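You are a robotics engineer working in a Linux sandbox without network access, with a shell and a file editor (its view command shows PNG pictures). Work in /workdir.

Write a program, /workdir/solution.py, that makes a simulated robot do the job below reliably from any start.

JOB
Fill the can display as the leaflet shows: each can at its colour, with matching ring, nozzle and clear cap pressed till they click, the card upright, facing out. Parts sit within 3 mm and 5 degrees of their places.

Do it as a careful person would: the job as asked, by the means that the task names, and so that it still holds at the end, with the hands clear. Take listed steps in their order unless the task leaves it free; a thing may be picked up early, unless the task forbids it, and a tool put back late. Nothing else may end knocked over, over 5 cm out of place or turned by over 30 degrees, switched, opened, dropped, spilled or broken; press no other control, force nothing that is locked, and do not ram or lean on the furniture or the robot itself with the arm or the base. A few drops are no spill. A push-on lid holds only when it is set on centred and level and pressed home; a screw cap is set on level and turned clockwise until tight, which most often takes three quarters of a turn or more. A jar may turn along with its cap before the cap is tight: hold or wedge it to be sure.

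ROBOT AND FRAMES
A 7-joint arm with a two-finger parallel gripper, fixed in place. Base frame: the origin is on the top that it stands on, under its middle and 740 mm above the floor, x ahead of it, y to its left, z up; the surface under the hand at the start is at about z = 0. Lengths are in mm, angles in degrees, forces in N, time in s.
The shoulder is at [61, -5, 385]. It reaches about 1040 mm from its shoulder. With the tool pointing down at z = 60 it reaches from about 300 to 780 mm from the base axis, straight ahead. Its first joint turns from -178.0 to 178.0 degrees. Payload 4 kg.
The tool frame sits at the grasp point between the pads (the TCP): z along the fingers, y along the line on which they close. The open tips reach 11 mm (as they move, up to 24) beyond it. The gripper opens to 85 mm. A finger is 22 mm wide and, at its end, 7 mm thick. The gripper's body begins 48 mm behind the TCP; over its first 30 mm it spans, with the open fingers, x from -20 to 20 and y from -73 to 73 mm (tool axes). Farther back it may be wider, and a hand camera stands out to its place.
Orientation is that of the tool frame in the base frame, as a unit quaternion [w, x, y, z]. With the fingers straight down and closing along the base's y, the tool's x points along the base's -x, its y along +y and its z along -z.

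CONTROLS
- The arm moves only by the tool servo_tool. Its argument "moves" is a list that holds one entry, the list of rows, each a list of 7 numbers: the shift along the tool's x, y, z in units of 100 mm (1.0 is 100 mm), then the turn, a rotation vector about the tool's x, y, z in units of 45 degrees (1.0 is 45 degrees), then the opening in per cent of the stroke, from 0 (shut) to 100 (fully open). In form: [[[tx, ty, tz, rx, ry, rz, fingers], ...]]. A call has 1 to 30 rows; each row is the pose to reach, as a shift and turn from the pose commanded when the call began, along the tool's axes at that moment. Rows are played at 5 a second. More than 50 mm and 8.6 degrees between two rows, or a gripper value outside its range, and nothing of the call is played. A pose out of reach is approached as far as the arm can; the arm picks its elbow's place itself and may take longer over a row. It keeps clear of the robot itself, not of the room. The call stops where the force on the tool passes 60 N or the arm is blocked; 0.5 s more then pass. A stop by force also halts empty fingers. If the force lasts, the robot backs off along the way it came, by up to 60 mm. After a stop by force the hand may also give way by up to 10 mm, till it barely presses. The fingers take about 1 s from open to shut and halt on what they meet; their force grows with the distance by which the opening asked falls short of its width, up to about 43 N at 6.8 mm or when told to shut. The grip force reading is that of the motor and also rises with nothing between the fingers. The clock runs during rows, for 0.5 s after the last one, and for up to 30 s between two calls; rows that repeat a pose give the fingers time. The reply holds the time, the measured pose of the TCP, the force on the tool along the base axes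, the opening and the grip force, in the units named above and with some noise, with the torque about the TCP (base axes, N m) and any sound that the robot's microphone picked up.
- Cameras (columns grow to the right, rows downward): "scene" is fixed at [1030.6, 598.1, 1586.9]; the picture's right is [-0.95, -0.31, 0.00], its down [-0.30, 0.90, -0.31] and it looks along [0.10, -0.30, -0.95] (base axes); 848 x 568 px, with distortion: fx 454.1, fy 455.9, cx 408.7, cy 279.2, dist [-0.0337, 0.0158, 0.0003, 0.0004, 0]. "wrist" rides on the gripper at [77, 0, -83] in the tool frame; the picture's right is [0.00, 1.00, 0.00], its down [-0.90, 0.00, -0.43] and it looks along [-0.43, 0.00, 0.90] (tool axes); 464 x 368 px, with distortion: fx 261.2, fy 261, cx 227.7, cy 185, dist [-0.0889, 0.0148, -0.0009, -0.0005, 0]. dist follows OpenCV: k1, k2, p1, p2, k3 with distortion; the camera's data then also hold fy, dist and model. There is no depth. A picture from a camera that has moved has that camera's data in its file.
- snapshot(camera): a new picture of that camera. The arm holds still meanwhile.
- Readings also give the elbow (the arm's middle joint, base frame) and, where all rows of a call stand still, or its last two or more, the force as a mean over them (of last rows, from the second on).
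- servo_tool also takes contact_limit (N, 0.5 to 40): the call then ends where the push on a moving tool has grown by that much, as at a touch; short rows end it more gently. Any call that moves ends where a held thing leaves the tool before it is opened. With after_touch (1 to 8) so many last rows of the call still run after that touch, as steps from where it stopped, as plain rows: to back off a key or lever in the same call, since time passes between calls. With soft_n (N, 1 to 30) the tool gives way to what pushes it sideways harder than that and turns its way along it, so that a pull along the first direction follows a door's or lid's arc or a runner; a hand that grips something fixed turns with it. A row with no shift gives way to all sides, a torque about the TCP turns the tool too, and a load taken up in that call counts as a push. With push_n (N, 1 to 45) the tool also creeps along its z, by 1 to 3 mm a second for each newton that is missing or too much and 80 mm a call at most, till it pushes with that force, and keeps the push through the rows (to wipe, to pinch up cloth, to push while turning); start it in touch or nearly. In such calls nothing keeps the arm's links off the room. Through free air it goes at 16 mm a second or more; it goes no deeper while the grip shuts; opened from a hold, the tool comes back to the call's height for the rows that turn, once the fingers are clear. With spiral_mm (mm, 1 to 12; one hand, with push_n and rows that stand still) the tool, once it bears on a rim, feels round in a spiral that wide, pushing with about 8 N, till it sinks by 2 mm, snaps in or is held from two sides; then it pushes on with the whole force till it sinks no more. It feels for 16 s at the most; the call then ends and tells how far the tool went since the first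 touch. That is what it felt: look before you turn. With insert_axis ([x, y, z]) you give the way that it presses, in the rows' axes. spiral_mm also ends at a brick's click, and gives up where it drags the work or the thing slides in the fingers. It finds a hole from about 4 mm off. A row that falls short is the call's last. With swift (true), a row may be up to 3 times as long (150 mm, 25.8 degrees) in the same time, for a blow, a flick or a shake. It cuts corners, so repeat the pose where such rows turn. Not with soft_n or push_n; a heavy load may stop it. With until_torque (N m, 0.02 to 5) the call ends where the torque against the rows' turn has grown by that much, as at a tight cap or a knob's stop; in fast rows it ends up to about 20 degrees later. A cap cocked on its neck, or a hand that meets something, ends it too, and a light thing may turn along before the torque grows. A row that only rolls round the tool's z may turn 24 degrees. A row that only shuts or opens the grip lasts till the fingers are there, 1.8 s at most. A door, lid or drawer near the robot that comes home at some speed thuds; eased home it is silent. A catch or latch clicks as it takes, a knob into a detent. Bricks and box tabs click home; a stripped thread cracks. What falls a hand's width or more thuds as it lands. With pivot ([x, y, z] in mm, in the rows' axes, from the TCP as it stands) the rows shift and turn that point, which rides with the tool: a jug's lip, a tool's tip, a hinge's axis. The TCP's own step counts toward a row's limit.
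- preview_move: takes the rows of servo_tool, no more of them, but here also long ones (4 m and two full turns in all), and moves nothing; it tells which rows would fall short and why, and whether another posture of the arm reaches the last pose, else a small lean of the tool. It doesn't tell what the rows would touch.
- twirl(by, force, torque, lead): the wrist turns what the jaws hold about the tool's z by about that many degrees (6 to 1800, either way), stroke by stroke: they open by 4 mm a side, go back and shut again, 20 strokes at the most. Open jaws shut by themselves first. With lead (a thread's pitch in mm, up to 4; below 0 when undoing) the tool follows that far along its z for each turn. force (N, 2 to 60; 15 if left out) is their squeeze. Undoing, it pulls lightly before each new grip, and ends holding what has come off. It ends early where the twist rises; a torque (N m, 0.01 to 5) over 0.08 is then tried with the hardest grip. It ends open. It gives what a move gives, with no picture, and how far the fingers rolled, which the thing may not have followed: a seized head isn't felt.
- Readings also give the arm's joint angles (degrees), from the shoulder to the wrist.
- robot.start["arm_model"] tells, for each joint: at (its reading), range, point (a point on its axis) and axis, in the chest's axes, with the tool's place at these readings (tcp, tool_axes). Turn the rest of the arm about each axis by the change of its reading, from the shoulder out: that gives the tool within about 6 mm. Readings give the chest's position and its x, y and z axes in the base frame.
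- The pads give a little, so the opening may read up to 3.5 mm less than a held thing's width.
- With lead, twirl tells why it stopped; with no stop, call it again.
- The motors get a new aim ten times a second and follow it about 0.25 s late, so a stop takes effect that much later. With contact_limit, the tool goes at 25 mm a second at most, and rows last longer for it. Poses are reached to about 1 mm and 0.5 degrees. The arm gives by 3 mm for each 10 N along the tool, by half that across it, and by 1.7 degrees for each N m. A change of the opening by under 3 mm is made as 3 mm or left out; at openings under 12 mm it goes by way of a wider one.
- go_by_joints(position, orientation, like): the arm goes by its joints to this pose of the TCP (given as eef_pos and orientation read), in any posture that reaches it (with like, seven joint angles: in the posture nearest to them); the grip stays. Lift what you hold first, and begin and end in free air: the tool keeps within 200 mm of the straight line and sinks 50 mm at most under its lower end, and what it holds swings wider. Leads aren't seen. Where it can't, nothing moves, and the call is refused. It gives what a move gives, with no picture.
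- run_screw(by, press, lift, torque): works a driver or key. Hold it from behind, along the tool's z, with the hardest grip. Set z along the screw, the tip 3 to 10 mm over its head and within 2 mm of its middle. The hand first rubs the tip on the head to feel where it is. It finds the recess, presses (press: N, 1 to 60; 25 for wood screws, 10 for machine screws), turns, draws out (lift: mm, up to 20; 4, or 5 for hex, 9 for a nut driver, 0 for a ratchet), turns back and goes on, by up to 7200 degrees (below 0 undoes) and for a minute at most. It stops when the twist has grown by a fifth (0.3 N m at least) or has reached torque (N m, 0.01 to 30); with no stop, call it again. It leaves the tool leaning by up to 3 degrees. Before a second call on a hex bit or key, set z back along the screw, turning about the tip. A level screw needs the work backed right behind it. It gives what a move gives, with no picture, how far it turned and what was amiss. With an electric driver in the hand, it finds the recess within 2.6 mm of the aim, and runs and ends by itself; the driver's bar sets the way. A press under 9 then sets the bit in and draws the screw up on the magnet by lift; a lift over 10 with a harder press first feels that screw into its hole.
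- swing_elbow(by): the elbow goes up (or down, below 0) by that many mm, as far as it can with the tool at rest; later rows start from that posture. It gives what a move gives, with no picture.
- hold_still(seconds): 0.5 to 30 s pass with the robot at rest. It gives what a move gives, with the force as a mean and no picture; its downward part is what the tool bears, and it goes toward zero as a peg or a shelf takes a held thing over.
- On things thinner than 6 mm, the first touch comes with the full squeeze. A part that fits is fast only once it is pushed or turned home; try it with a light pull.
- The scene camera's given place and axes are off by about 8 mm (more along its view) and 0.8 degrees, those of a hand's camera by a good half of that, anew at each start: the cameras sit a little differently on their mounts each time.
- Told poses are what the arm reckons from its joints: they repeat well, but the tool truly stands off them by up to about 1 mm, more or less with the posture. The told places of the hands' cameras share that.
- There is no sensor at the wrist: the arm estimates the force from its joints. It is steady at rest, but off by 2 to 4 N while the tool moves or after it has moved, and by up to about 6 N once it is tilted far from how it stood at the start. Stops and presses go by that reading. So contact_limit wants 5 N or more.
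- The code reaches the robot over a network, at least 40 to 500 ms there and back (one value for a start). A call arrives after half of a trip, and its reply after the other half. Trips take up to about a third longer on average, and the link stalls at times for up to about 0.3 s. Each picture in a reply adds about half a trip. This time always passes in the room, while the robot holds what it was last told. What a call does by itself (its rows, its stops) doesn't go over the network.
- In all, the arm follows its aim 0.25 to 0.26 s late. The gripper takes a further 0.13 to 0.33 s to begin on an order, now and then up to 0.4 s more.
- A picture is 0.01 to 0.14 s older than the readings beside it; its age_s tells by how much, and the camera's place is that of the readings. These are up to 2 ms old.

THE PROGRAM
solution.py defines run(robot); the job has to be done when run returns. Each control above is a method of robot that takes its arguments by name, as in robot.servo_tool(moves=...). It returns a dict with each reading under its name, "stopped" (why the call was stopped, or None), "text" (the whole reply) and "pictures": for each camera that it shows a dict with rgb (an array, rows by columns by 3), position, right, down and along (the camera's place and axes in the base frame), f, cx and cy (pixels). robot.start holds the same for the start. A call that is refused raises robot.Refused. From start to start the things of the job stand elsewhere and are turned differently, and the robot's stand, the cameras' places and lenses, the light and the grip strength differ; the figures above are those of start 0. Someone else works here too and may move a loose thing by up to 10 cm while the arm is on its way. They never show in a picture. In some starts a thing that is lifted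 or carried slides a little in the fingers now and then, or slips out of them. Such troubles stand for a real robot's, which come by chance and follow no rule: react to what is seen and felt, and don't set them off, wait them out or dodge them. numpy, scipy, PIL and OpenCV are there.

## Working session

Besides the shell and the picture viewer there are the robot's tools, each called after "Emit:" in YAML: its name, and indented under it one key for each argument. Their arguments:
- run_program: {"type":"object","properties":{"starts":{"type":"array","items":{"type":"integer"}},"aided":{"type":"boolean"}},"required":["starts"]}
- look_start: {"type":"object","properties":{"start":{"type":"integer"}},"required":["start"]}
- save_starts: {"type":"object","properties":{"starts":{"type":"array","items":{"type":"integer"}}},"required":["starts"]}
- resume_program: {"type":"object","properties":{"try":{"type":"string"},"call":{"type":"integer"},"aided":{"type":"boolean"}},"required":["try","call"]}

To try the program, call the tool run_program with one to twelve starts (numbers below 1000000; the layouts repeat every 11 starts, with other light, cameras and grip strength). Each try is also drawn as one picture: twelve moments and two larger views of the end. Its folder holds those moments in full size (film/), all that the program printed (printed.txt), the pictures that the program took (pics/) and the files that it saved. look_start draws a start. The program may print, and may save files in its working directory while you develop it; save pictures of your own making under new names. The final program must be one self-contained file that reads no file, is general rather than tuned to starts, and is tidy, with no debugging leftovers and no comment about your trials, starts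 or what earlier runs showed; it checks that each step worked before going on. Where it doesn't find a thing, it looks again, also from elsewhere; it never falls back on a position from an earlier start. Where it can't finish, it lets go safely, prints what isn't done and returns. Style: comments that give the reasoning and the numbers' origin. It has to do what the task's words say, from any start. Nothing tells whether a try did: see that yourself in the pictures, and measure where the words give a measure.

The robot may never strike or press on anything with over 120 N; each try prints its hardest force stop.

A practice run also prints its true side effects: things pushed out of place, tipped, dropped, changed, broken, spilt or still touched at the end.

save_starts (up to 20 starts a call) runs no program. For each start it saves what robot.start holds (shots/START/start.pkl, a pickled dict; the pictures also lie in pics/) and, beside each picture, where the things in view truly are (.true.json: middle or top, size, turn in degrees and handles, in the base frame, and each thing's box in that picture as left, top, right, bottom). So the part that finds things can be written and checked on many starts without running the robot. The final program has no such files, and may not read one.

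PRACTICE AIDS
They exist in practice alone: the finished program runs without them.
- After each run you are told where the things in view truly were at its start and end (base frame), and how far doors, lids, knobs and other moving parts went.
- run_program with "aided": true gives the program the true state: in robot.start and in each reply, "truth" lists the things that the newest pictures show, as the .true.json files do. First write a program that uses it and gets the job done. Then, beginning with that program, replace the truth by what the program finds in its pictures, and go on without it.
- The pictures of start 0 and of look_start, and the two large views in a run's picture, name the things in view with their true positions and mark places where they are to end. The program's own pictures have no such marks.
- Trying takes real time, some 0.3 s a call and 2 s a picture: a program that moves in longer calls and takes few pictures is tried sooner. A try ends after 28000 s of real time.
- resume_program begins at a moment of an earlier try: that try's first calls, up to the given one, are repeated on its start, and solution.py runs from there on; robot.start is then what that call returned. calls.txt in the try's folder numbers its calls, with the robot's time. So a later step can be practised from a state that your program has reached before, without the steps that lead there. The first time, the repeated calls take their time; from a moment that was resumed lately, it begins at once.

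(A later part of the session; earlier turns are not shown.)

View /workdir/my/scenes.png

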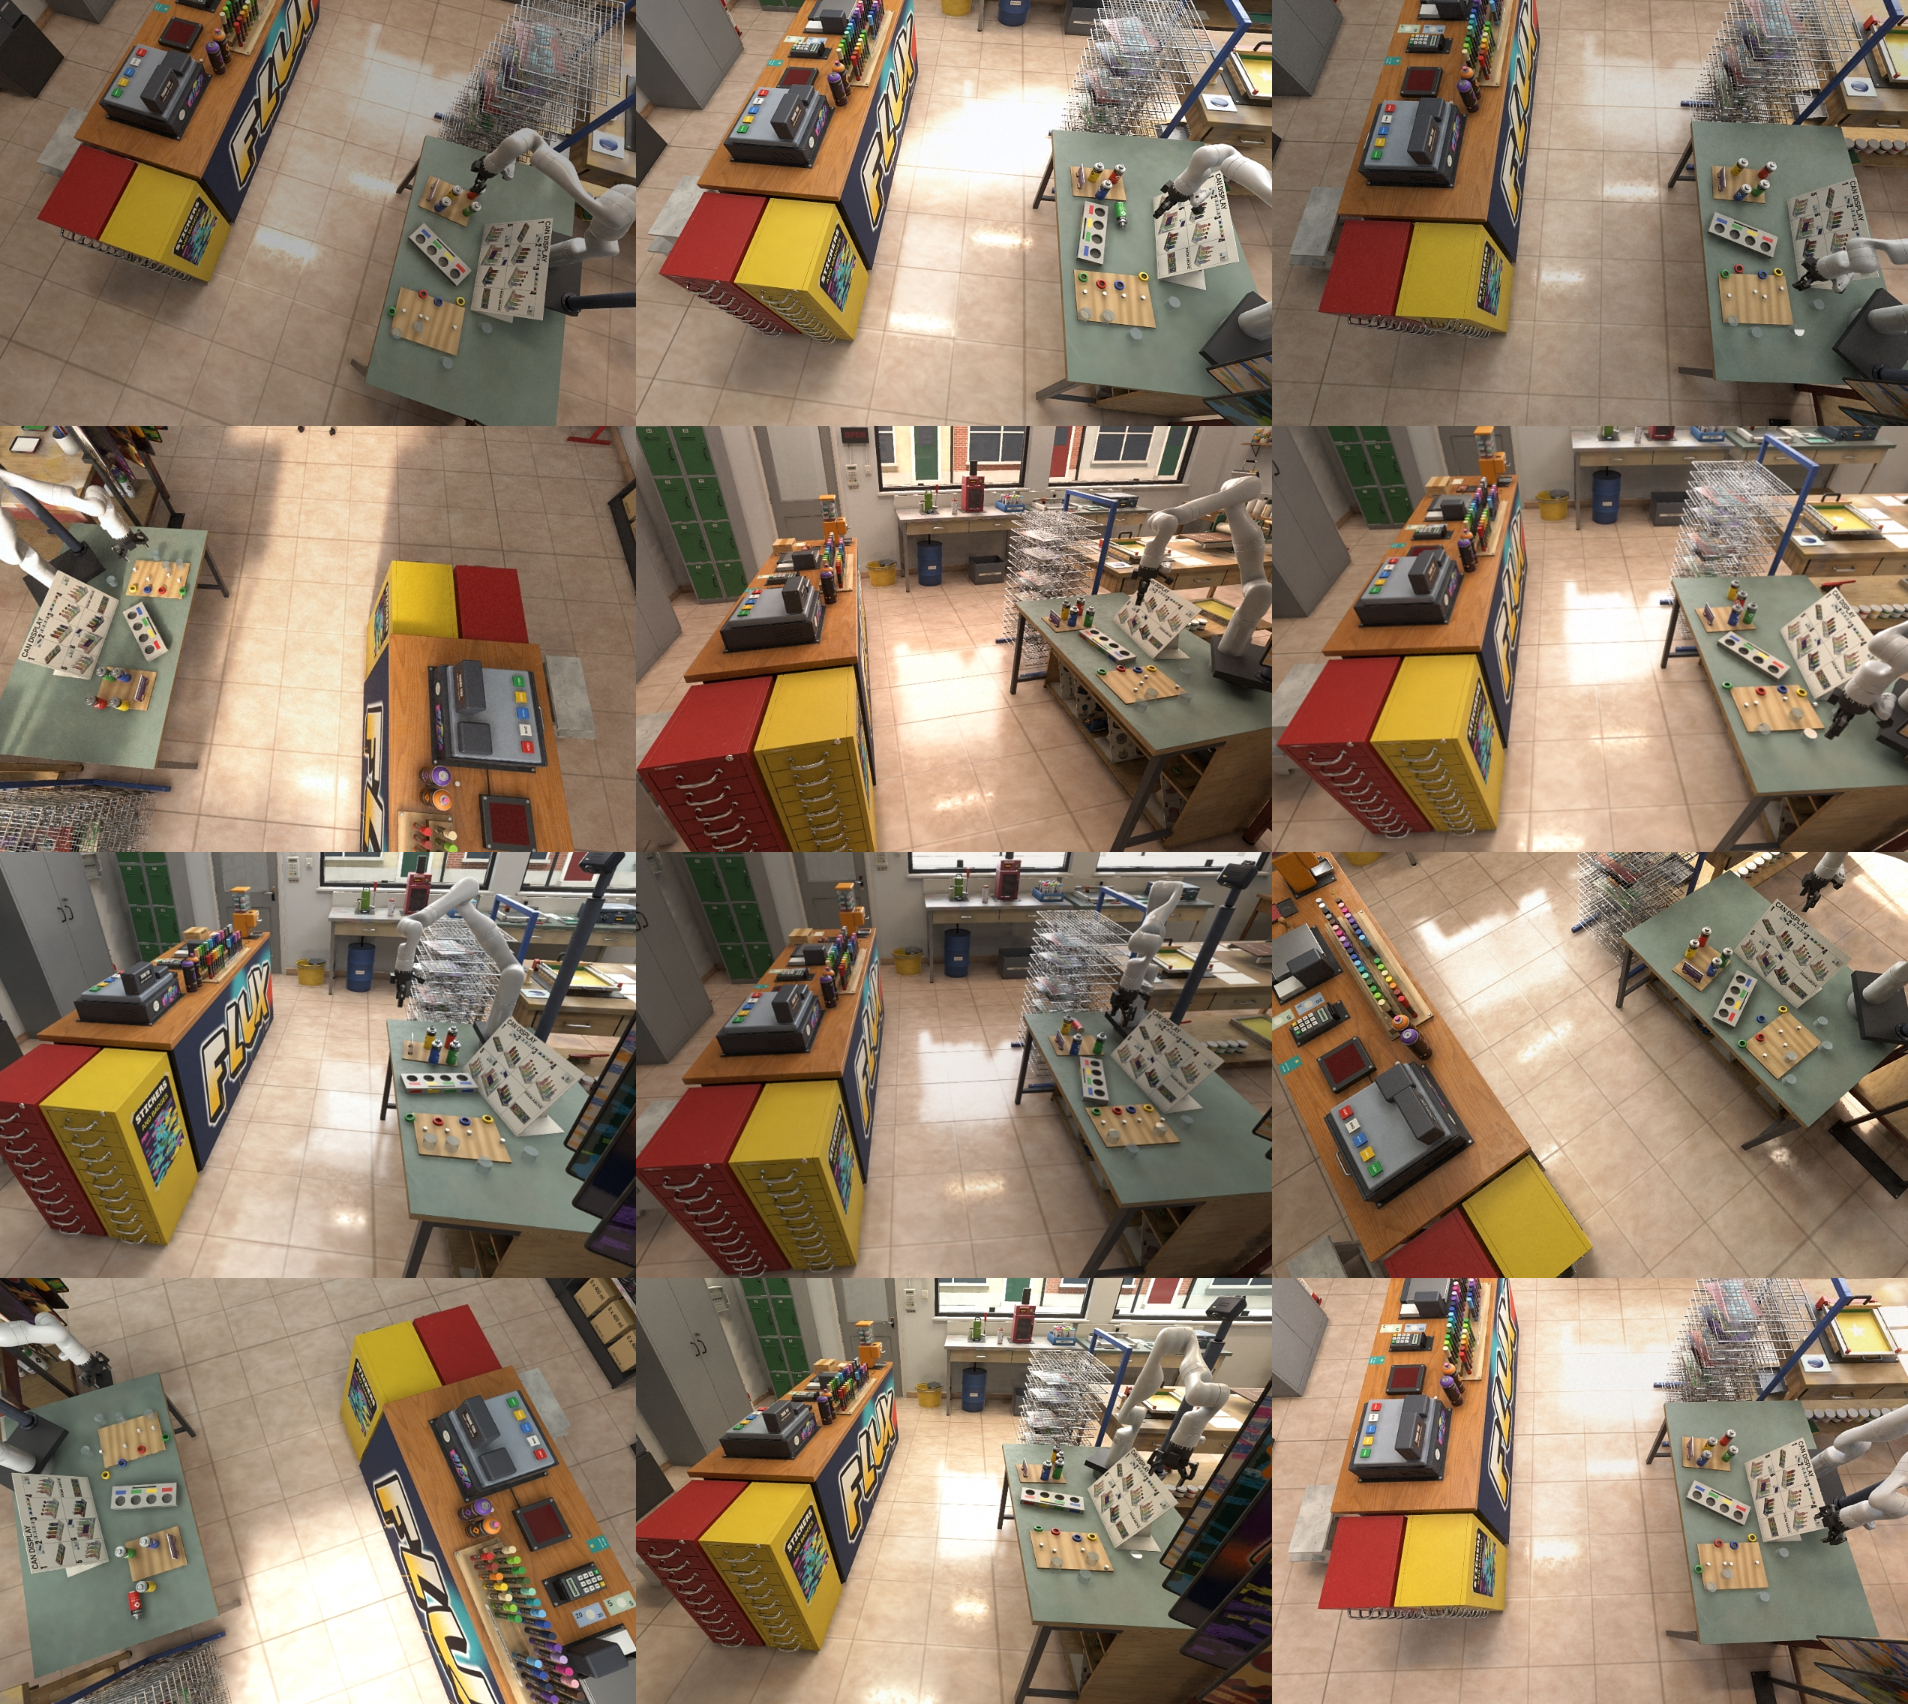

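View /workdir/my/wrists.png

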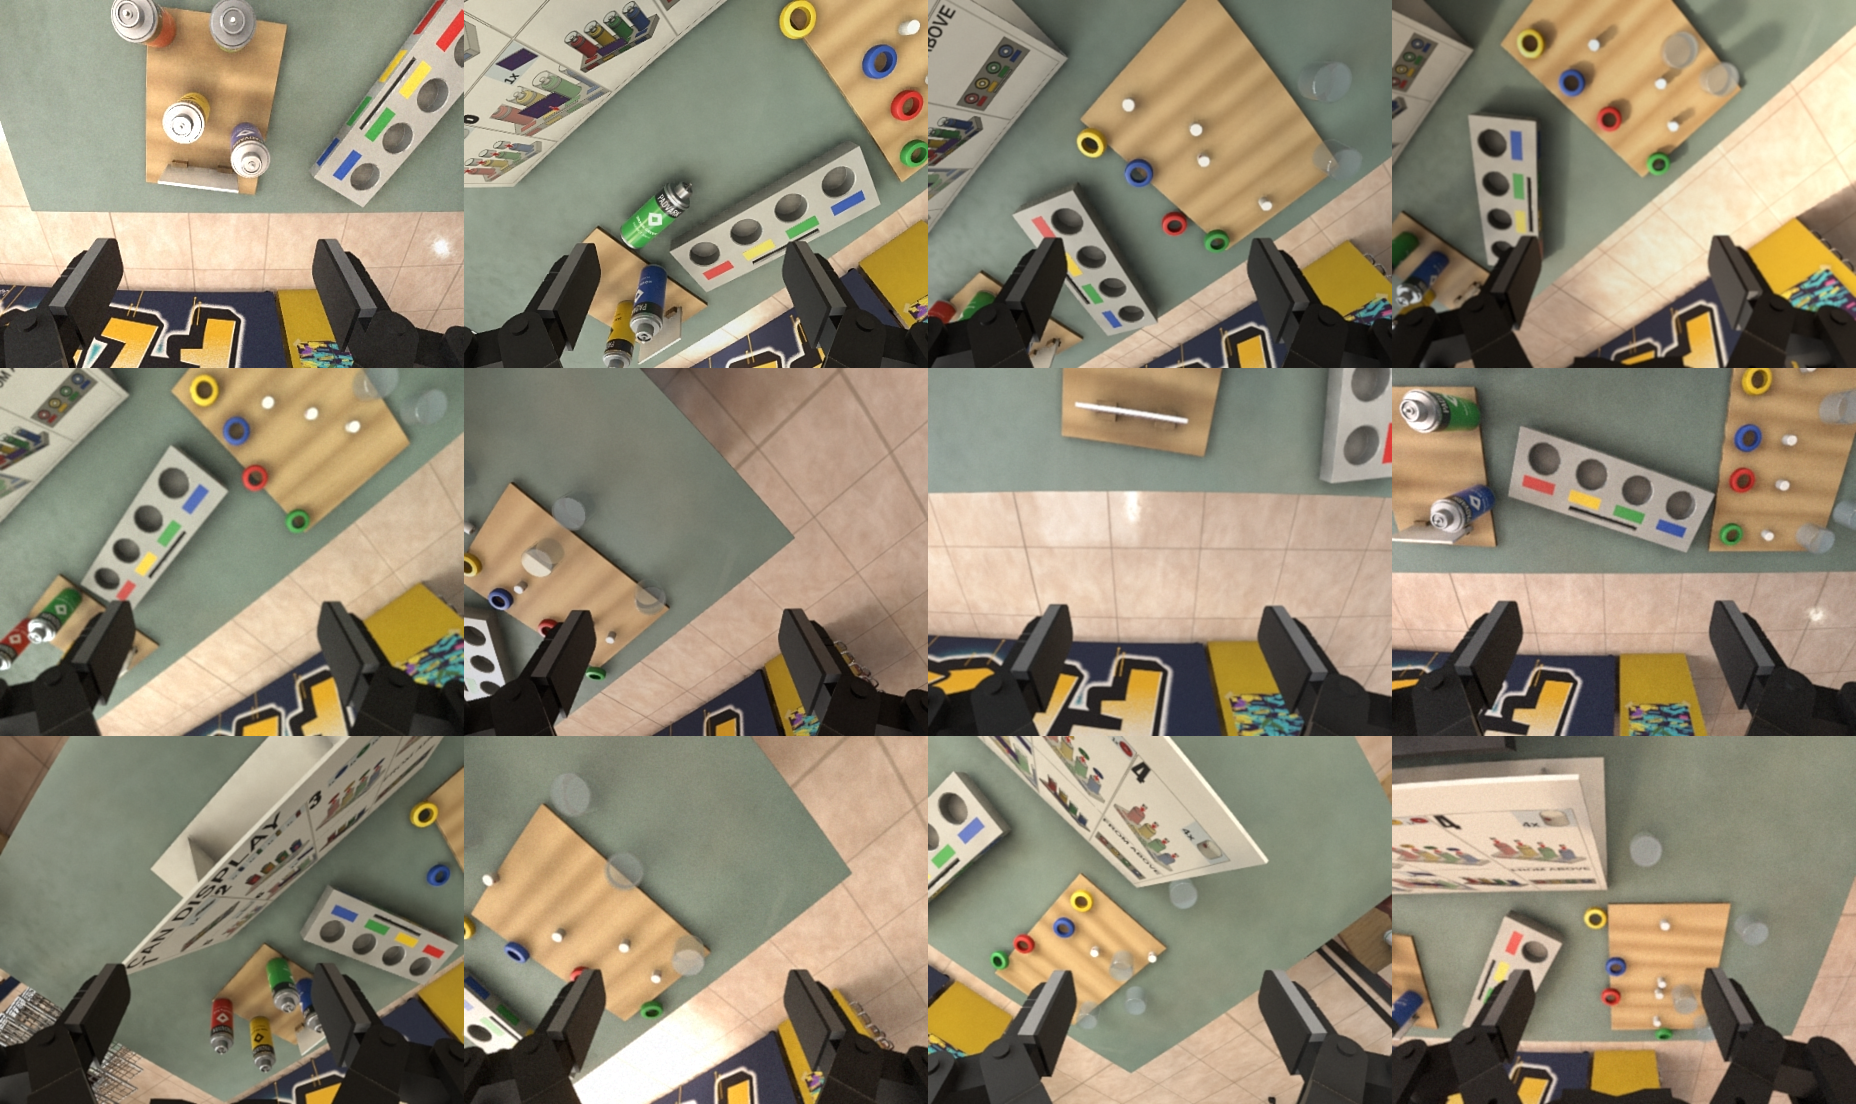

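View /workdir/my/s0.png

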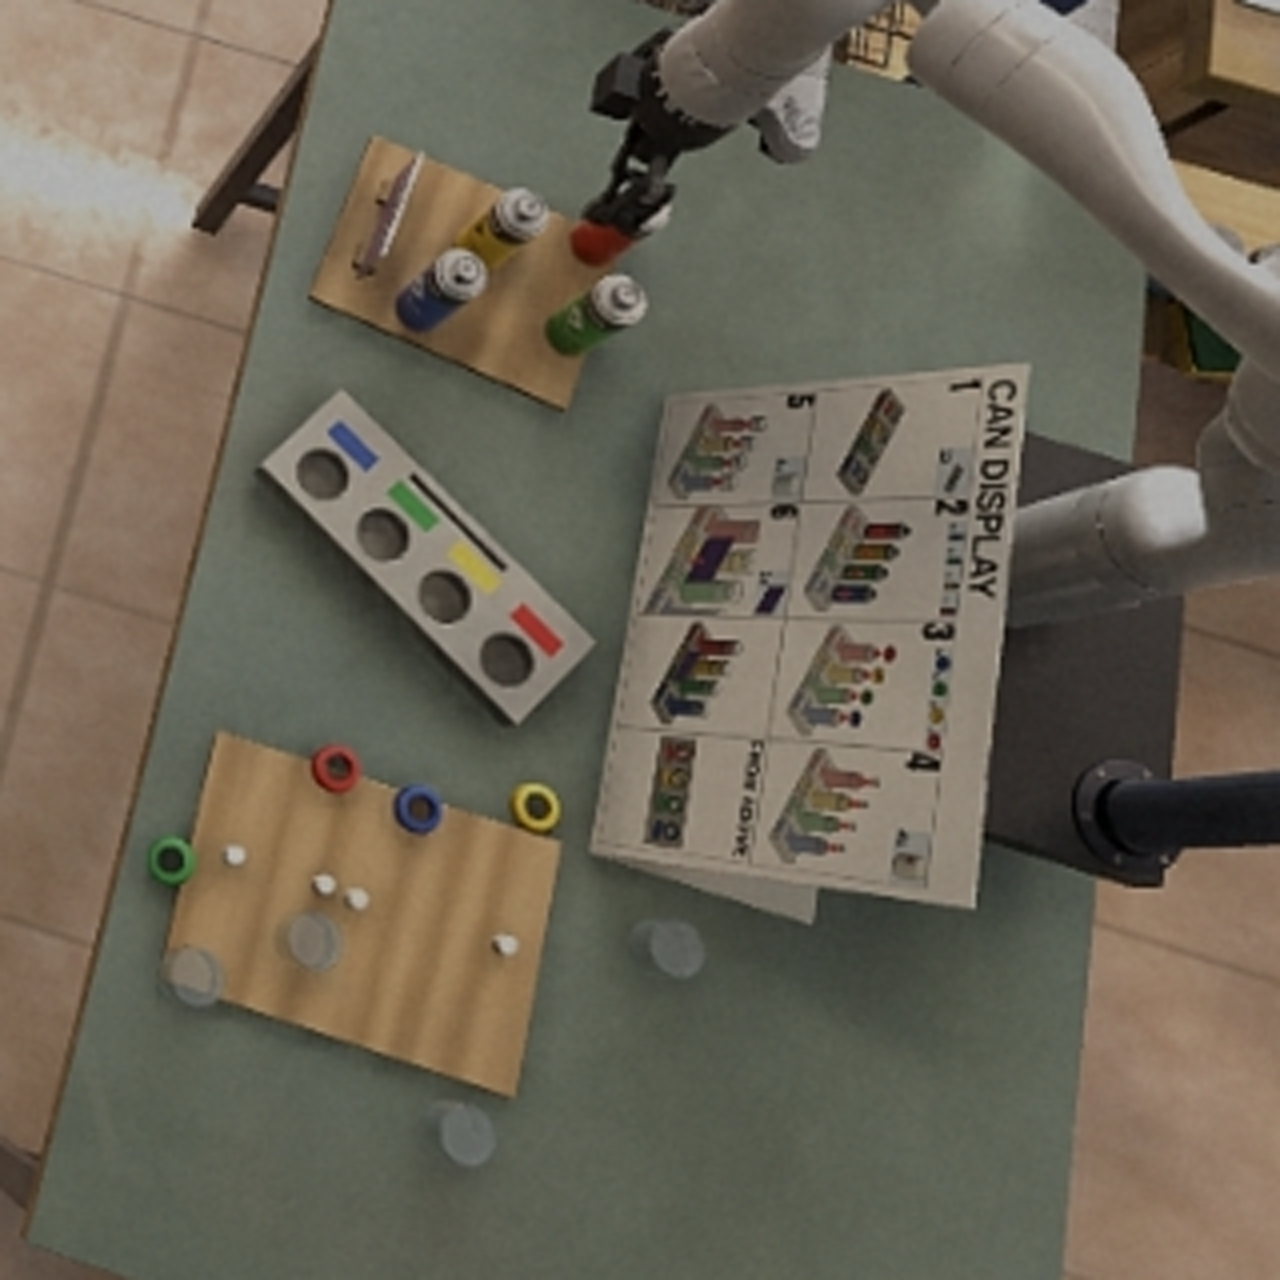

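Emit:
look_start:
  start: 1

```text
time: 0.0
eef_pos: [542.9, -31.9, 259.8]
orientation: [0.001, 0.0, 1.0, 0.0]
force: [0.0, 0.0, 0.0]
moment: [0.0, 0.0, 0.0]
opening: 85.2
gripper_force: 0.1
joint angles: [25.0, 37.6, 47.2, 93.0, -30.2, 62.9, -149.7]
elbow: [299.1, 103.1, 715.2]
chest position: [0.0, 0.0, 384.8]
chest axes: [[1.0, -0.0002, 0.0], [0.0002, 1.0, 0.0], [0.0, 0.0, 1.0]]
pictures: runs/002_start1/pics/000_scene.png, runs/002_start1/pics/000_wrist.png
```

```bash
cd /workdir; python3 -c "
import cv2,numpy as np
im=cv2.imread('shots/4/pics/000_scene.png')[150:480,500:848]
cv2.imwrite('my/s0.png',cv2.resize(im,None,fx=4,fy=4,interpolation=cv2.INTER_CUBIC))
"
```

```text
(no output)
```

View /workdir/my/s0.png

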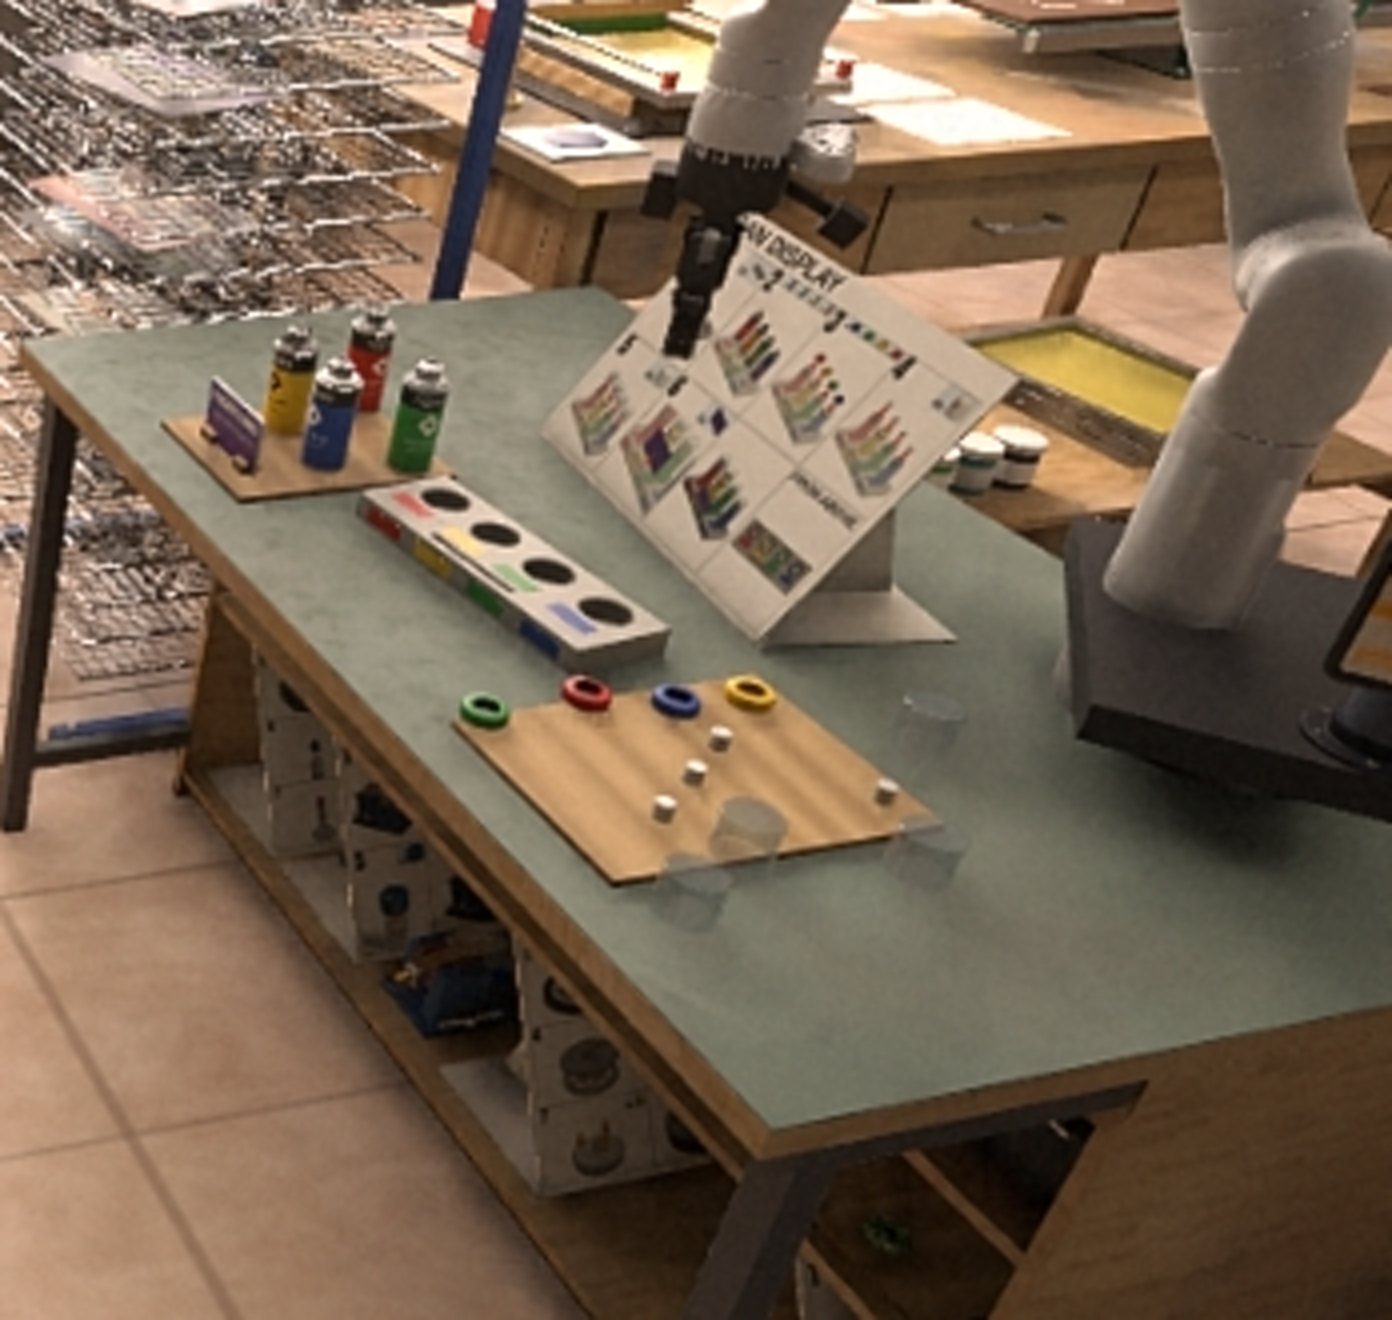

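View /workdir/runs/002_start1/pics/000_scene.png

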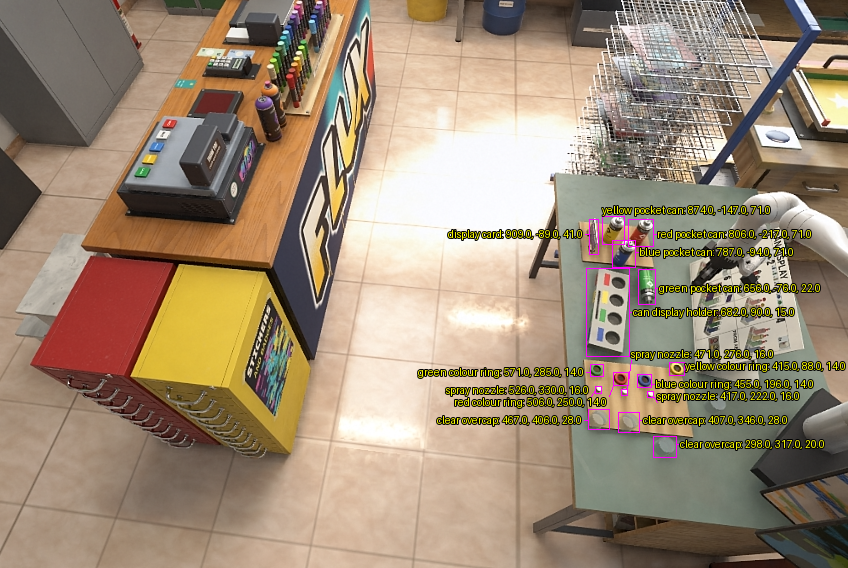

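View /workdir/runs/002_start1/pics/000_wrist.png

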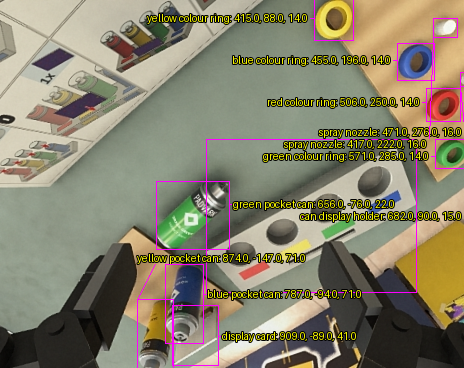

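```bash
cd /workdir; ls -R runs; python3 -c "
import pickle
for s in range(20):
    st=pickle.load(open(f'shots/{s}/start.pkl','rb'))
    w=st['pictures']['wrist']; c=st['pictures']['scene']
    import numpy as np
    print(s,st['eef_pos'],np.round(np.array(w['position'])-st['eef_pos'],1),np.round(w['along'],3),np.round(w['right'],3),w['f'],w['cx'],w['cy'],w['dist'],'|',c['position'],c['f'], st['joint angles'],st['chest position'])
print(w.keys())
"
```

```text
runs:
002_start1

runs/002_start1:
pics

runs/002_start1/pics:
000_scene.json
000_scene.png
000_wrist.json
000_wrist.png
0 [525.0, -141.2, 313.5] [-77.1   0.3  83.7] [ 0.43   0.001 -0.903] [-0.002  1.     0.001] 261.2 227.7 185.0 [-0.0889  0.0148 -0.0009 -0.0005  0.    ] | [1030.6  598.1 1586.9] 454.1 [13.1, 34.4, 49.8, 87.6, -27.2, 70.8, -139.1] [-0.2, 0.1, 384.8]
1 [542.9, -31.9, 259.8] [-77.3  -0.3  83.9] [ 0.43  -0.    -0.903] [-0.  1. -0.] 261.2 227.7 185.0 [-0.0889  0.0148 -0.0009 -0.0005  0.    ] | [ 490.4 1075.7 1424.9] 483.2 [25.0, 37.6, 47.2, 93.0, -30.2, 62.9, -149.7] [0.0, 0.0, 384.8]
2 [418.4, 172.8, 259.2] [-77.1   0.4  83.7] [ 0.431 -0.002 -0.902] [ 0.002  1.    -0.001] 261.2 227.7 185.0 [-0.0889  0.0148 -0.0009 -0.0005  0.    ] | [ 788.   974.9 1597. ] 482.5 [1.9, 26.2, -32.7, 107.6, 17.9, 51.3, 136.7] [-0.1, -0.1, 384.7]
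3 [377.9, 391.1, 331.9] [-75.6  -0.4  81.6] [ 0.433  0.004 -0.902] [-0.001  1.     0.004] 261.2 227.7 185.0 [-0.0889  0.0148 -0.0009 -0.0005  0.    ] | [1530.4  398.9 1583.6] 462.7 [46.2, 30.1, -7.4, 80.4, 3.9, 69.7, 126.1] [0.0, -0.0, 384.8]
4 [465.6, 224.4, 339.9] [-76.8   0.2  83.6] [ 0.43  -0.001 -0.903] [ 0.001  1.    -0.001] 261.2 227.7 185.0 [-0.0889  0.0148 -0.0009 -0.0005  0.    ] | [ 452.3 1776.5  914.4] 462.5 [8.7, 27.6, -30.8, 87.1, 14.7, 69.3, 138.1] [-0.0, -0.1, 384.8]
5 [278.9, 466.6, 279.6] [-77.   -0.4  83.9] [ 0.429  0.    -0.903] [0.001 1.    0.001] 261.2 227.7 185.0 [-0.0889  0.0148 -0.0009 -0.0005  0.    ] | [ 421.  1423.2 1212.7] 487.3 [60.1, 34.5, -7.6, 83.0, 4.8, 62.8, 111.4] [0.1, -0.3, 384.7]
6 [538.7, 73.2, 275.0] [-76.6  -0.3  83.7] [ 0.431  0.    -0.902] [-0.002  1.    -0.   ] 261.2 227.7 185.0 [-0.0889  0.0148 -0.0009 -0.0005  0.    ] | [ 751.7 1602.1  924.8] 476.6 [-22.5, 42.0, -54.1, 89.1, 35.9, 67.6, 141.4] [0.0, -0.0, 384.8]
7 [368.7, 354.5, 343.9] [-76.5  -0.1  83.8] [ 0.43   0.    -0.903] [-0.  1.  0.] 261.2 227.7 185.0 [-0.0889  0.0148 -0.0009 -0.0005  0.    ] | [1183.8 1523.7 1069.6] 463.2 [44.1, 25.2, -7.1, 86.1, 3.2, 68.9, 128.3] [0.0, -0.0, 384.9]
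8 [485.2, -244.8, 356.4] [-76.9   0.2  83.5] [ 0.431 -0.    -0.902] [-0.  1. -0.] 261.2 227.7 185.0 [-0.0889  0.0148 -0.0009 -0.0005  0.    ] | [1244.  1127.1 1586.2] 510.1 [-13.4, 28.0, 26.6, 81.2, -12.6, 73.7, -139.1] [0.1, -0.0, 384.8]
9 [261.3, 476.0, 259.6] [-76.9   0.   83.8] [ 0.431  0.    -0.902] [0. 1. 0.] 261.2 227.7 185.0 [-0.0889  0.0148 -0.0009 -0.0005  0.    ] | [1427.9  135.2 1577.5] 461.6 [61.5, 36.1, -9.0, 84.3, 6.1, 60.1, 108.1] [0.1, 0.0, 384.7]
10 [457.7, 293.2, 355.8] [-76.9   0.2  83.7] [ 0.431  0.    -0.902] [-0.001  1.     0.   ] 261.2 227.7 185.0 [-0.0889  0.0148 -0.0009 -0.0005  0.    ] | [1676.   460.7 1008. ] 422.6 [29.6, 28.0, -10.6, 79.5, 5.2, 73.0, 139.4] [0.1, -0.0, 384.9]
11 [257.1, 334.3, 323.9] [-76.1   0.   83.1] [ 0.432 -0.001 -0.902] [ 0.001  1.    -0.   ] 261.2 227.7 185.0 [-0.0889  0.0148 -0.0009 -0.0005  0.    ] | [1237.2  644.6 1583.6] 443.9 [55.4, 16.1, -4.9, 103.7, 1.5, 60.2, 119.2] [-0.1, -0.1, 384.7]
12 [315.3, 402.1, 324.7] [-76.9  -0.1  83.7] [ 0.431 -0.001 -0.902] [ 0.     1.    -0.001] 261.2 227.7 185.0 [-0.0889  0.0148 -0.0009 -0.0005  0.    ] | [ 720.3 1629.4 1160.9] 445.6 [52.7, 27.0, -7.2, 86.9, 3.6, 66.4, 119.4] [0.0, 0.0, 384.9]
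13 [537.0, 91.8, 356.4] [-77.2   0.2  83.7] [ 0.431  0.001 -0.902] [0.001 1.    0.001] 261.2 227.7 185.0 [-0.0889  0.0148 -0.0009 -0.0005  0.    ] | [ 424.1 1552.6 1574. ] 575.7 [-18.8, 35.5, -52.0, 80.2, 27.9, 77.6, 146.1] [-0.2, 0.2, 384.8]
14 [442.7, 307.4, 283.4] [-76.9   0.2  83.4] [ 0.43   0.002 -0.903] [-0.001  1.     0.002] 261.2 227.7 185.0 [-0.0889  0.0148 -0.0009 -0.0005  0.    ] | [ 345.5 1491.6 1245.5] 461.5 [29.4, 32.0, -14.6, 87.8, 8.8, 61.3, 133.9] [-0.0, -0.1, 384.9]
15 [230.6, 448.4, 259.4] [-77.1  -0.3  83.6] [ 0.43   0.002 -0.903] [-0.     1.     0.003] 261.2 227.7 185.0 [-0.0889  0.0148 -0.0009 -0.0005  0.    ] | [ 934.8 2203.9 1189.1] 581.8 [64.4, 31.6, -7.0, 92.4, 4.4, 56.1, 107.2] [-0.1, -0.1, 384.7]
16 [486.3, -260.3, 342.9] [-76.6  -0.3  83.7] [ 0.429 -0.    -0.903] [-0.001  1.    -0.   ] 261.2 227.7 185.0 [-0.0889  0.0148 -0.0009 -0.0005  0.    ] | [1022.4 1706.7 1175.1] 470.0 [-15.3, 29.8, 26.5, 80.8, -13.4, 72.5, -137.2] [-0.1, -0.0, 384.9]
17 [293.4, 398.5, 307.4] [-77.2  -0.5  83.9] [ 0.431  0.002 -0.902] [-0.002  1.     0.001] 261.2 227.7 185.0 [-0.0889  0.0148 -0.0009 -0.0005  0.    ] | [ 778.7 1236.8 1360.9] 501.2 [54.9, 26.2, -6.8, 91.7, 3.4, 62.3, 117.5] [0.0, -0.1, 384.7]
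18 [479.7, 211.4, 256.2] [-77.    0.2  83.3] [ 0.431 -0.    -0.902] [0.001 1.    0.   ] 261.2 227.7 185.0 [-0.0889  0.0148 -0.0009 -0.0005  0.    ] | [ 775.9 1498.8 1050.4] 478.2 [7.9, 33.9, -29.0, 94.2, 18.9, 56.7, 136.7] [0.2, 0.1, 384.9]
19 [539.2, -224.7, 273.1] [-76.9  -0.2  83.8] [ 0.43   0.003 -0.903] [-0.003  1.     0.002] 261.2 227.7 185.0 [-0.0889  0.0148 -0.0009 -0.0005  0.    ] | [1020.  1119.2 1564.6] 469.9 [-7.9, 38.2, 30.3, 81.3, -20.0, 66.0, -138.9] [0.1, 0.1, 384.8]
dict_keys(['position', 'right', 'down', 'along', 'f', 'cx', 'cy', 'fy', 'dist', 'model', 'age_s', 'rgb'])
```

```bash
cd /workdir; cat > my/util.py <<'EOF'
import numpy as np, cv2, json, pickle
def K(c): return np.array([[c['f'],0,c['cx']],[0,c.get('fy',c['f']),c['cy']],[0,0,1.]])
def Rm(c): return np.array([c['right'],c['down'],c['along']],float).T
def ray(c,uv):
    p=cv2.undistortPoints(np.array(uv,float).reshape(-1,1,2),K(c),np.array(c['dist'],float)).reshape(-1,2)
    return np.c_[p,np.ones(len(p))]@Rm(c).T
def hit(c,uv,z):
    d=ray(c,uv); o=np.array(c['position'],float)
    return o+d*((z-o[2])/d[:,2])[:,None]
def proj(c,P):
    Q=(np.array(P,float).reshape(-1,3)-c['position'])@Rm(c)
    return cv2.projectPoints(Q,np.zeros(3),np.zeros(3),K(c),np.array(c['dist'],float))[0].reshape(-1,2)
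def tri(obs):
    A=np.zeros((3,3));b=np.zeros(3)
    for c,uv in obs:
        d=ray(c,[uv])[0];d/=np.linalg.norm(d);M=np.eye(3)-np.outer(d,d);A+=M;b+=M@np.array(c['position'],float)
    return np.linalg.solve(A,b)
def start(s): return pickle.load(open(f'/workdir/shots/{s}/start.pkl','rb'))
def load(p):
    c=json.load(open(p.replace('.png','.json'))); c['rgb']=cv2.imread(p)[:,:,::-1].copy(); return c
def montage(ims,n,path,fx=1):
    ims=[cv2.resize(i,None,fx=fx,fy=fx,interpolation=cv2.INTER_CUBIC if fx>1 else cv2.INTER_AREA) for i in ims]
    h=max(i.shape[0] for i in ims);w=max(i.shape[1] for i in ims)
    ims=[np.pad(i,((0,h-i.shape[0]),(0,w-i.shape[1]),(0,0))) for i in ims]
    while len(ims)%n: ims.append(np.zeros_like(ims[0]))
    cv2.imwrite(path,np.vstack([np.hstack(ims[i:i+n]) for i in range(0,len(ims),n)])[:,:,::-1])
EOF
python3 -c "
import sys; sys.path.insert(0,'my')
from util import *
np.set_printoptions(suppress=True,precision=0)
c=start(0)['pictures']['scene']
print(hit(c,[(646.25,298.75),(628,413.25),(480+812/4,200+922/4)],0))
for z in (200,230,260,290,320): print(z,hit(c,[(737,290.75),(723.75,426.25)],z))
c=start(4)['pictures']['scene']
f=lambda x,y:(500+x/4,150+y/4)
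print(hit(c,[f(545,432),f(760,645),f(957,638)],0))
for z in (200,230,260,290,320): print(z,hit(c,[f(1020,375)],z))
print('table',hit(c,[f(22,345),f(600,288),f(772,1130)],0))
"
```

```text
[[ 347. -100.    0.]
 [ 342.  320.    0.]
 [ 155.  318.    0.]]
200 [[ 155. -132.  200.]
 [ 152.  304.  200.]]
230 [[ 174. -116.  230.]
 [ 171.  310.  230.]]
260 [[ 193. -100.  260.]
 [ 190.  316.  260.]]
290 [[212. -85. 290.]
 [209. 323. 290.]]
320 [[231. -69. 320.]
 [228. 329. 320.]]
[[ 583. -279.    0.]
 [ 343.   68.    0.]
 [ 191.  -43.    0.]]
200 [[ 203. -194.  200.]]
230 [[ 213. -111.  230.]]
260 [[223. -28. 260.]]
290 [[234.  55. 290.]]
320 [[244. 137. 320.]]
table [[1156. -182.   -0.]
 [ 594. -759.    0.]
 [ 285.  693.    0.]]
```

```bash
cd /workdir; cat > my/base.py <<'EOF'
import numpy as np, time
from scipy.spatial.transform import Rotation as Rot
np.set_printoptions(suppress=True,precision=2,linewidth=160)
def unit(v): v=np.array(v,float); return v/np.linalg.norm(v)
def quatR(q): return Rot.from_quat([q[1],q[2],q[3],q[0]]).as_matrix()
def Rquat(R): q=Rot.from_matrix(R).as_quat(); return [float(q[3]),float(q[0]),float(q[1]),float(q[2])]
def rv(v): return Rot.from_rotvec(v).as_matrix()
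def down(yaw,tilt=0):
    """fingers down; camera looks towards heading yaw; tilt leans the fingers towards that heading"""
    R0=np.diag([-1.,1,-1])
    return rv([0,0,np.radians(yaw)])@rv([0,-np.radians(tilt),0])@R0
class Arm:
    def __init__(s,robot):
        s.r=robot; s.take(robot.start); s.grip=100
    def take(s,r):
        s.last=r; s.p=np.array(r['eef_pos'],float); s.R=quatR(r['orientation']); return r
    def rows(s,p,R,grip=None,step=45,turn=8):
        if grip is not None: s.grip=grip
        d=s.R.T@(np.array(p,float)-s.p); w=Rot.from_matrix(s.R.T@R).as_rotvec()
        n=int(max(1,np.ceil(np.linalg.norm(d)/step),np.ceil(np.degrees(np.linalg.norm(w))/turn)))
        return [[*(d*k/n/100),*(np.degrees(w)*k/n/45),s.grip] for k in range(1,n+1)]
    def move(s,p,R=None,grip=None,step=45,**kw):
        R=s.R if R is None else R
        rows=s.rows(p,R,grip,step)
        while len(rows)>30:
            s.take(s.r.servo_tool(moves=[[list(map(float,x)) for x in rows[:25]]],**kw)); rows=s.rows(p,R,grip,step)
        r=s.take(s.r.servo_tool(moves=[[list(map(float,x)) for x in rows]],**kw))
        print('move',np.array(p),'err',s.p-p,'%.2f'%np.degrees(Rot.from_matrix(s.R.T@R).magnitude()),'F',r['force'],r['stopped'],'t',r['time'],list(r.get('pictures',{})),r['joint angles'])
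        return r
    def campose(s,target,dist,yaw,pitch):
        """camera looks at target from dist; pitch: optical axis from straight down towards heading yaw"""
        R=down(yaw,pitch-25.5); a=R@unit([-.43,0,.903])
        return np.array(target)-dist*a-R@np.array([77,0,-83.]),R
    def snap(s,cam='wrist'):
        return s.r.snapshot(camera=cam)
EOF
cat my/base.py > solution.py; cat >> solution.py <<'EOF'
def run(robot):
    a=Arm(robot)
    print(robot.start['truth'] if 'truth' in robot.start else None)
    t=time.time()
    r=a.move(a.p+[0,0,40]); print(r['text'], r.keys(), time.time()-t)
    t=time.time(); r=a.snap(); print(r['text'], r.keys(),time.time()-t)
    # holder from above
    a.move(*a.campose([557,91,30],300,50,10)); a.snap()
    a.move(*a.campose([557,91,30],300,135,25)); a.snap()
    a.move(*a.campose([557,91,30],260,215,55)); a.snap()
    e=unit([-240,347,0]); n=np.array([.82,.57,0]); up=-n*.5+np.array([0,0,.866]); o=np.array([463,-105,0.])
    a.move(*a.campose(o+up*150,330,215,60)); a.snap()
    for v,us in ((205,(-157,-52,52,157)),(80,(157,52,-52,-157))):
        for u in us:
            a.move(*a.campose(o+up*v+e*u,165,215,50)); a.snap()
    a.move(a.p+[0,0,150]); a.snap('scene')
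EOF
```

```text
(no output)
```

Emit:
run_program:
  starts: [4]
  aided: true

```text
start 4: the program ran to its end; ended at 15 s after 28 calls; force stops 0; side effects: none; picture: runs/003_start4/film.png
truly, at the start (base frame, mm): can display holder middle [557.0, 91.0, 15.0], turned 141.0 degrees; red pocket can middle [763.0, -201.0, 71.0], turned 144.0 degrees; yellow pocket can middle [820.0, -102.0, 71.0], turned -136.0 degrees; green pocket can middle [684.0, -85.0, 71.0], turned 131.0 degrees; blue pocket can middle [761.0, -42.0, 71.0], turned -136.0 degrees; display card middle [851.0, -12.0, 41.0], turned 134.0 degrees; red colour ring middle [456.0, 267.0, 14.0], turned -95.0 degrees; spray nozzle middle [380.0, 405.0, 16.0], turned -117.0 degrees; clear overcap middle [322.0, 421.0, 28.0], turned -65.0 degrees; yellow colour ring middle [337.0, 193.0, 14.0], turned 135.0 degrees; spray nozzle middle [365.0, 342.0, 16.0], turned 5.0 degrees; clear overcap middle [351.0, 505.0, 20.0], turned -123.0 degrees; green colour ring middle [525.0, 340.0, 14.0], turned 41.0 degrees; spray nozzle middle [352.0, 280.0, 16.0], turned -172.0 degrees; clear overcap middle [204.0, 359.0, 20.0], turned 63.0 degrees; blue colour ring middle [390.0, 237.0, 14.0], turned -129.0 degrees
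truly, at the end (base frame, mm): can display holder middle [557.0, 91.0, 15.0], turned 141.0 degrees; red pocket can middle [763.0, -201.0, 71.0], turned 144.0 degrees; yellow pocket can middle [820.0, -102.0, 71.0], turned -136.0 degrees; green pocket can middle [684.0, -85.0, 71.0], turned 131.0 degrees; blue pocket can middle [761.0, -42.0, 71.0], turned -136.0 degrees; display card middle [851.0, -12.0, 41.0], turned 134.0 degrees; red colour ring middle [456.0, 267.0, 14.0], turned -95.0 degrees; spray nozzle middle [380.0, 405.0, 16.0], turned -117.0 degrees; clear overcap middle [322.0, 421.0, 28.0], turned -65.0 degrees; yellow colour ring middle [337.0, 193.0, 14.0], turned 135.0 degrees; spray nozzle middle [365.0, 342.0, 16.0], turned 5.0 degrees; clear overcap middle [351.0, 505.0, 20.0], turned -123.0 degrees; green colour ring middle [525.0, 340.0, 14.0], turned 41.0 degrees; spray nozzle middle [352.0, 280.0, 16.0], turned -172.0 degrees; clear overcap middle [204.0, 359.0, 20.0], turned 63.0 degrees; blue colour ring middle [390.0, 237.0, 14.0], turned -129.0 degrees
, 0.18]
opening: 85.2
gripper_force: 0.1
joint angles: [8.4, 25.8, -31.6, 82.2, 13.5, 75.8, 139.3]
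elbow: [239.0, 20.1, 765.1]
joints allow a turn about the tool's z of: [360.0, -80.0]
chest position: [-0.0, -0.1, 384.8]
chest axes: [[1.0, 0.0, 0.0], [0.0, 1.0, 0.0], [0.0, 0.0, 1.0]] dict_keys(['stopped', 'text', 'time', 'eef_pos', 'orientation', 'force', 'moment', 'opening', 'gripper_force', 'joint angles', 'elbow', "joints allow a turn about the tool's z of", 'chest position', 'chest axes', 'truth', 'pictures']) 0.8859298229217529
taken dict_keys(['stopped', 'text', 'taken', 'truth', 'pictures']) 1.2951970100402832
move [557.07  91.09 224.92] err [0.23 1.01 0.38] 0.40 F [0.7, -0.1, -0.9] None t 3.6 [] [-13.8, 67.3, -75.0, 72.7, 62.2, 98.9, 175.7]
move [592.59  55.41 218.3 ] err [-33.49  33.39   5.1 ] 78.31 F [-0.1, -1.6, 1.0] None t 5.0 [] [-14.6, 82.6, -101.7, 75.1, 83.8, 117.4, 175.3]
move [643.01 151.22 144.94] err [-85.01 -62.02  78.76] 158.80 F [0.3, -1.2, -0.4] None t 6.0 [] [-14.6, 82.5, -101.7, 75.4, 83.7, 117.3, 175.0]
move [545.03 -47.25 270.29] err [ 11.97 135.95 -46.59] 158.54 F [1.5, -1.8, -0.4] None t 7.0 [] [-14.9, 82.6, -101.8, 75.6, 83.4, 117.2, 175.5]
move [ 486.15 -280.02  240.08] err [ 70.15 368.12 -16.28] 157.86 F [1.1, -1.4, 0.2] None t 7.9 [] [-15.0, 82.5, -101.8, 75.8, 83.3, 117.2, 175.4]
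move [ 426.42 -193.66  240.08] err [127.98 281.36 -17.18] 157.36 F [0.6, -1.0, 0.2] None t 8.8 [] [-15.1, 82.6, -101.8, 76.4, 83.2, 117.1, 175.5]
move [ 367.26 -108.13  240.08] err [185.64 195.43 -17.08] 157.01 F [1.3, -0.6, -1.4] None t 9.8 [] [-15.5, 82.5, -101.9, 77.3, 83.2, 116.9, 175.3]
move [307.53 -21.77 240.08] err [243.87 109.47 -17.28] 156.51 F [1.3, -0.8, -0.2] None t 10.7 [] [-15.5, 82.5, -101.9, 77.7, 83.1, 116.9, 175.5]
move [358.78  13.85 131.83] err [191.42  72.35  91.27] 156.60 F [0.3, -0.1, -0.5] None t 11.7 [] [-15.6, 83.1, -102.8, 78.1, 83.7, 117.6, 175.1]
move [418.51 -72.5  131.83] err [130.09 159.7   89.77] 155.91 F [1.4, -0.6, -0.6] None t 12.6 [] [-15.8, 83.3, -103.0, 78.4, 83.5, 117.4, 175.5]
move [ 477.67 -158.04  131.83] err [ 70.03 244.54  89.87] 155.91 F [1.2, -0.1, -1.1] None t 13.5 [] [-15.9, 83.3, -103.0, 78.6, 83.4, 117.4, 175.4]
move [ 537.4  -244.4   131.83] err [  9.1  330.4   90.07] 155.43 F [0.0, -0.5, -1.5] None t 14.4 [] [-16.4, 83.3, -103.2, 79.7, 83.4, 117.1, 175.3]
move [546.5  86.  371.9] err [  -2.3    0.4 -125.7] 0.11 F [1.0, -0.7, -0.8] None t 15.3 [] [-16.3, 80.1, -102.9, 78.6, 80.6, 117.4, 175.6]
```

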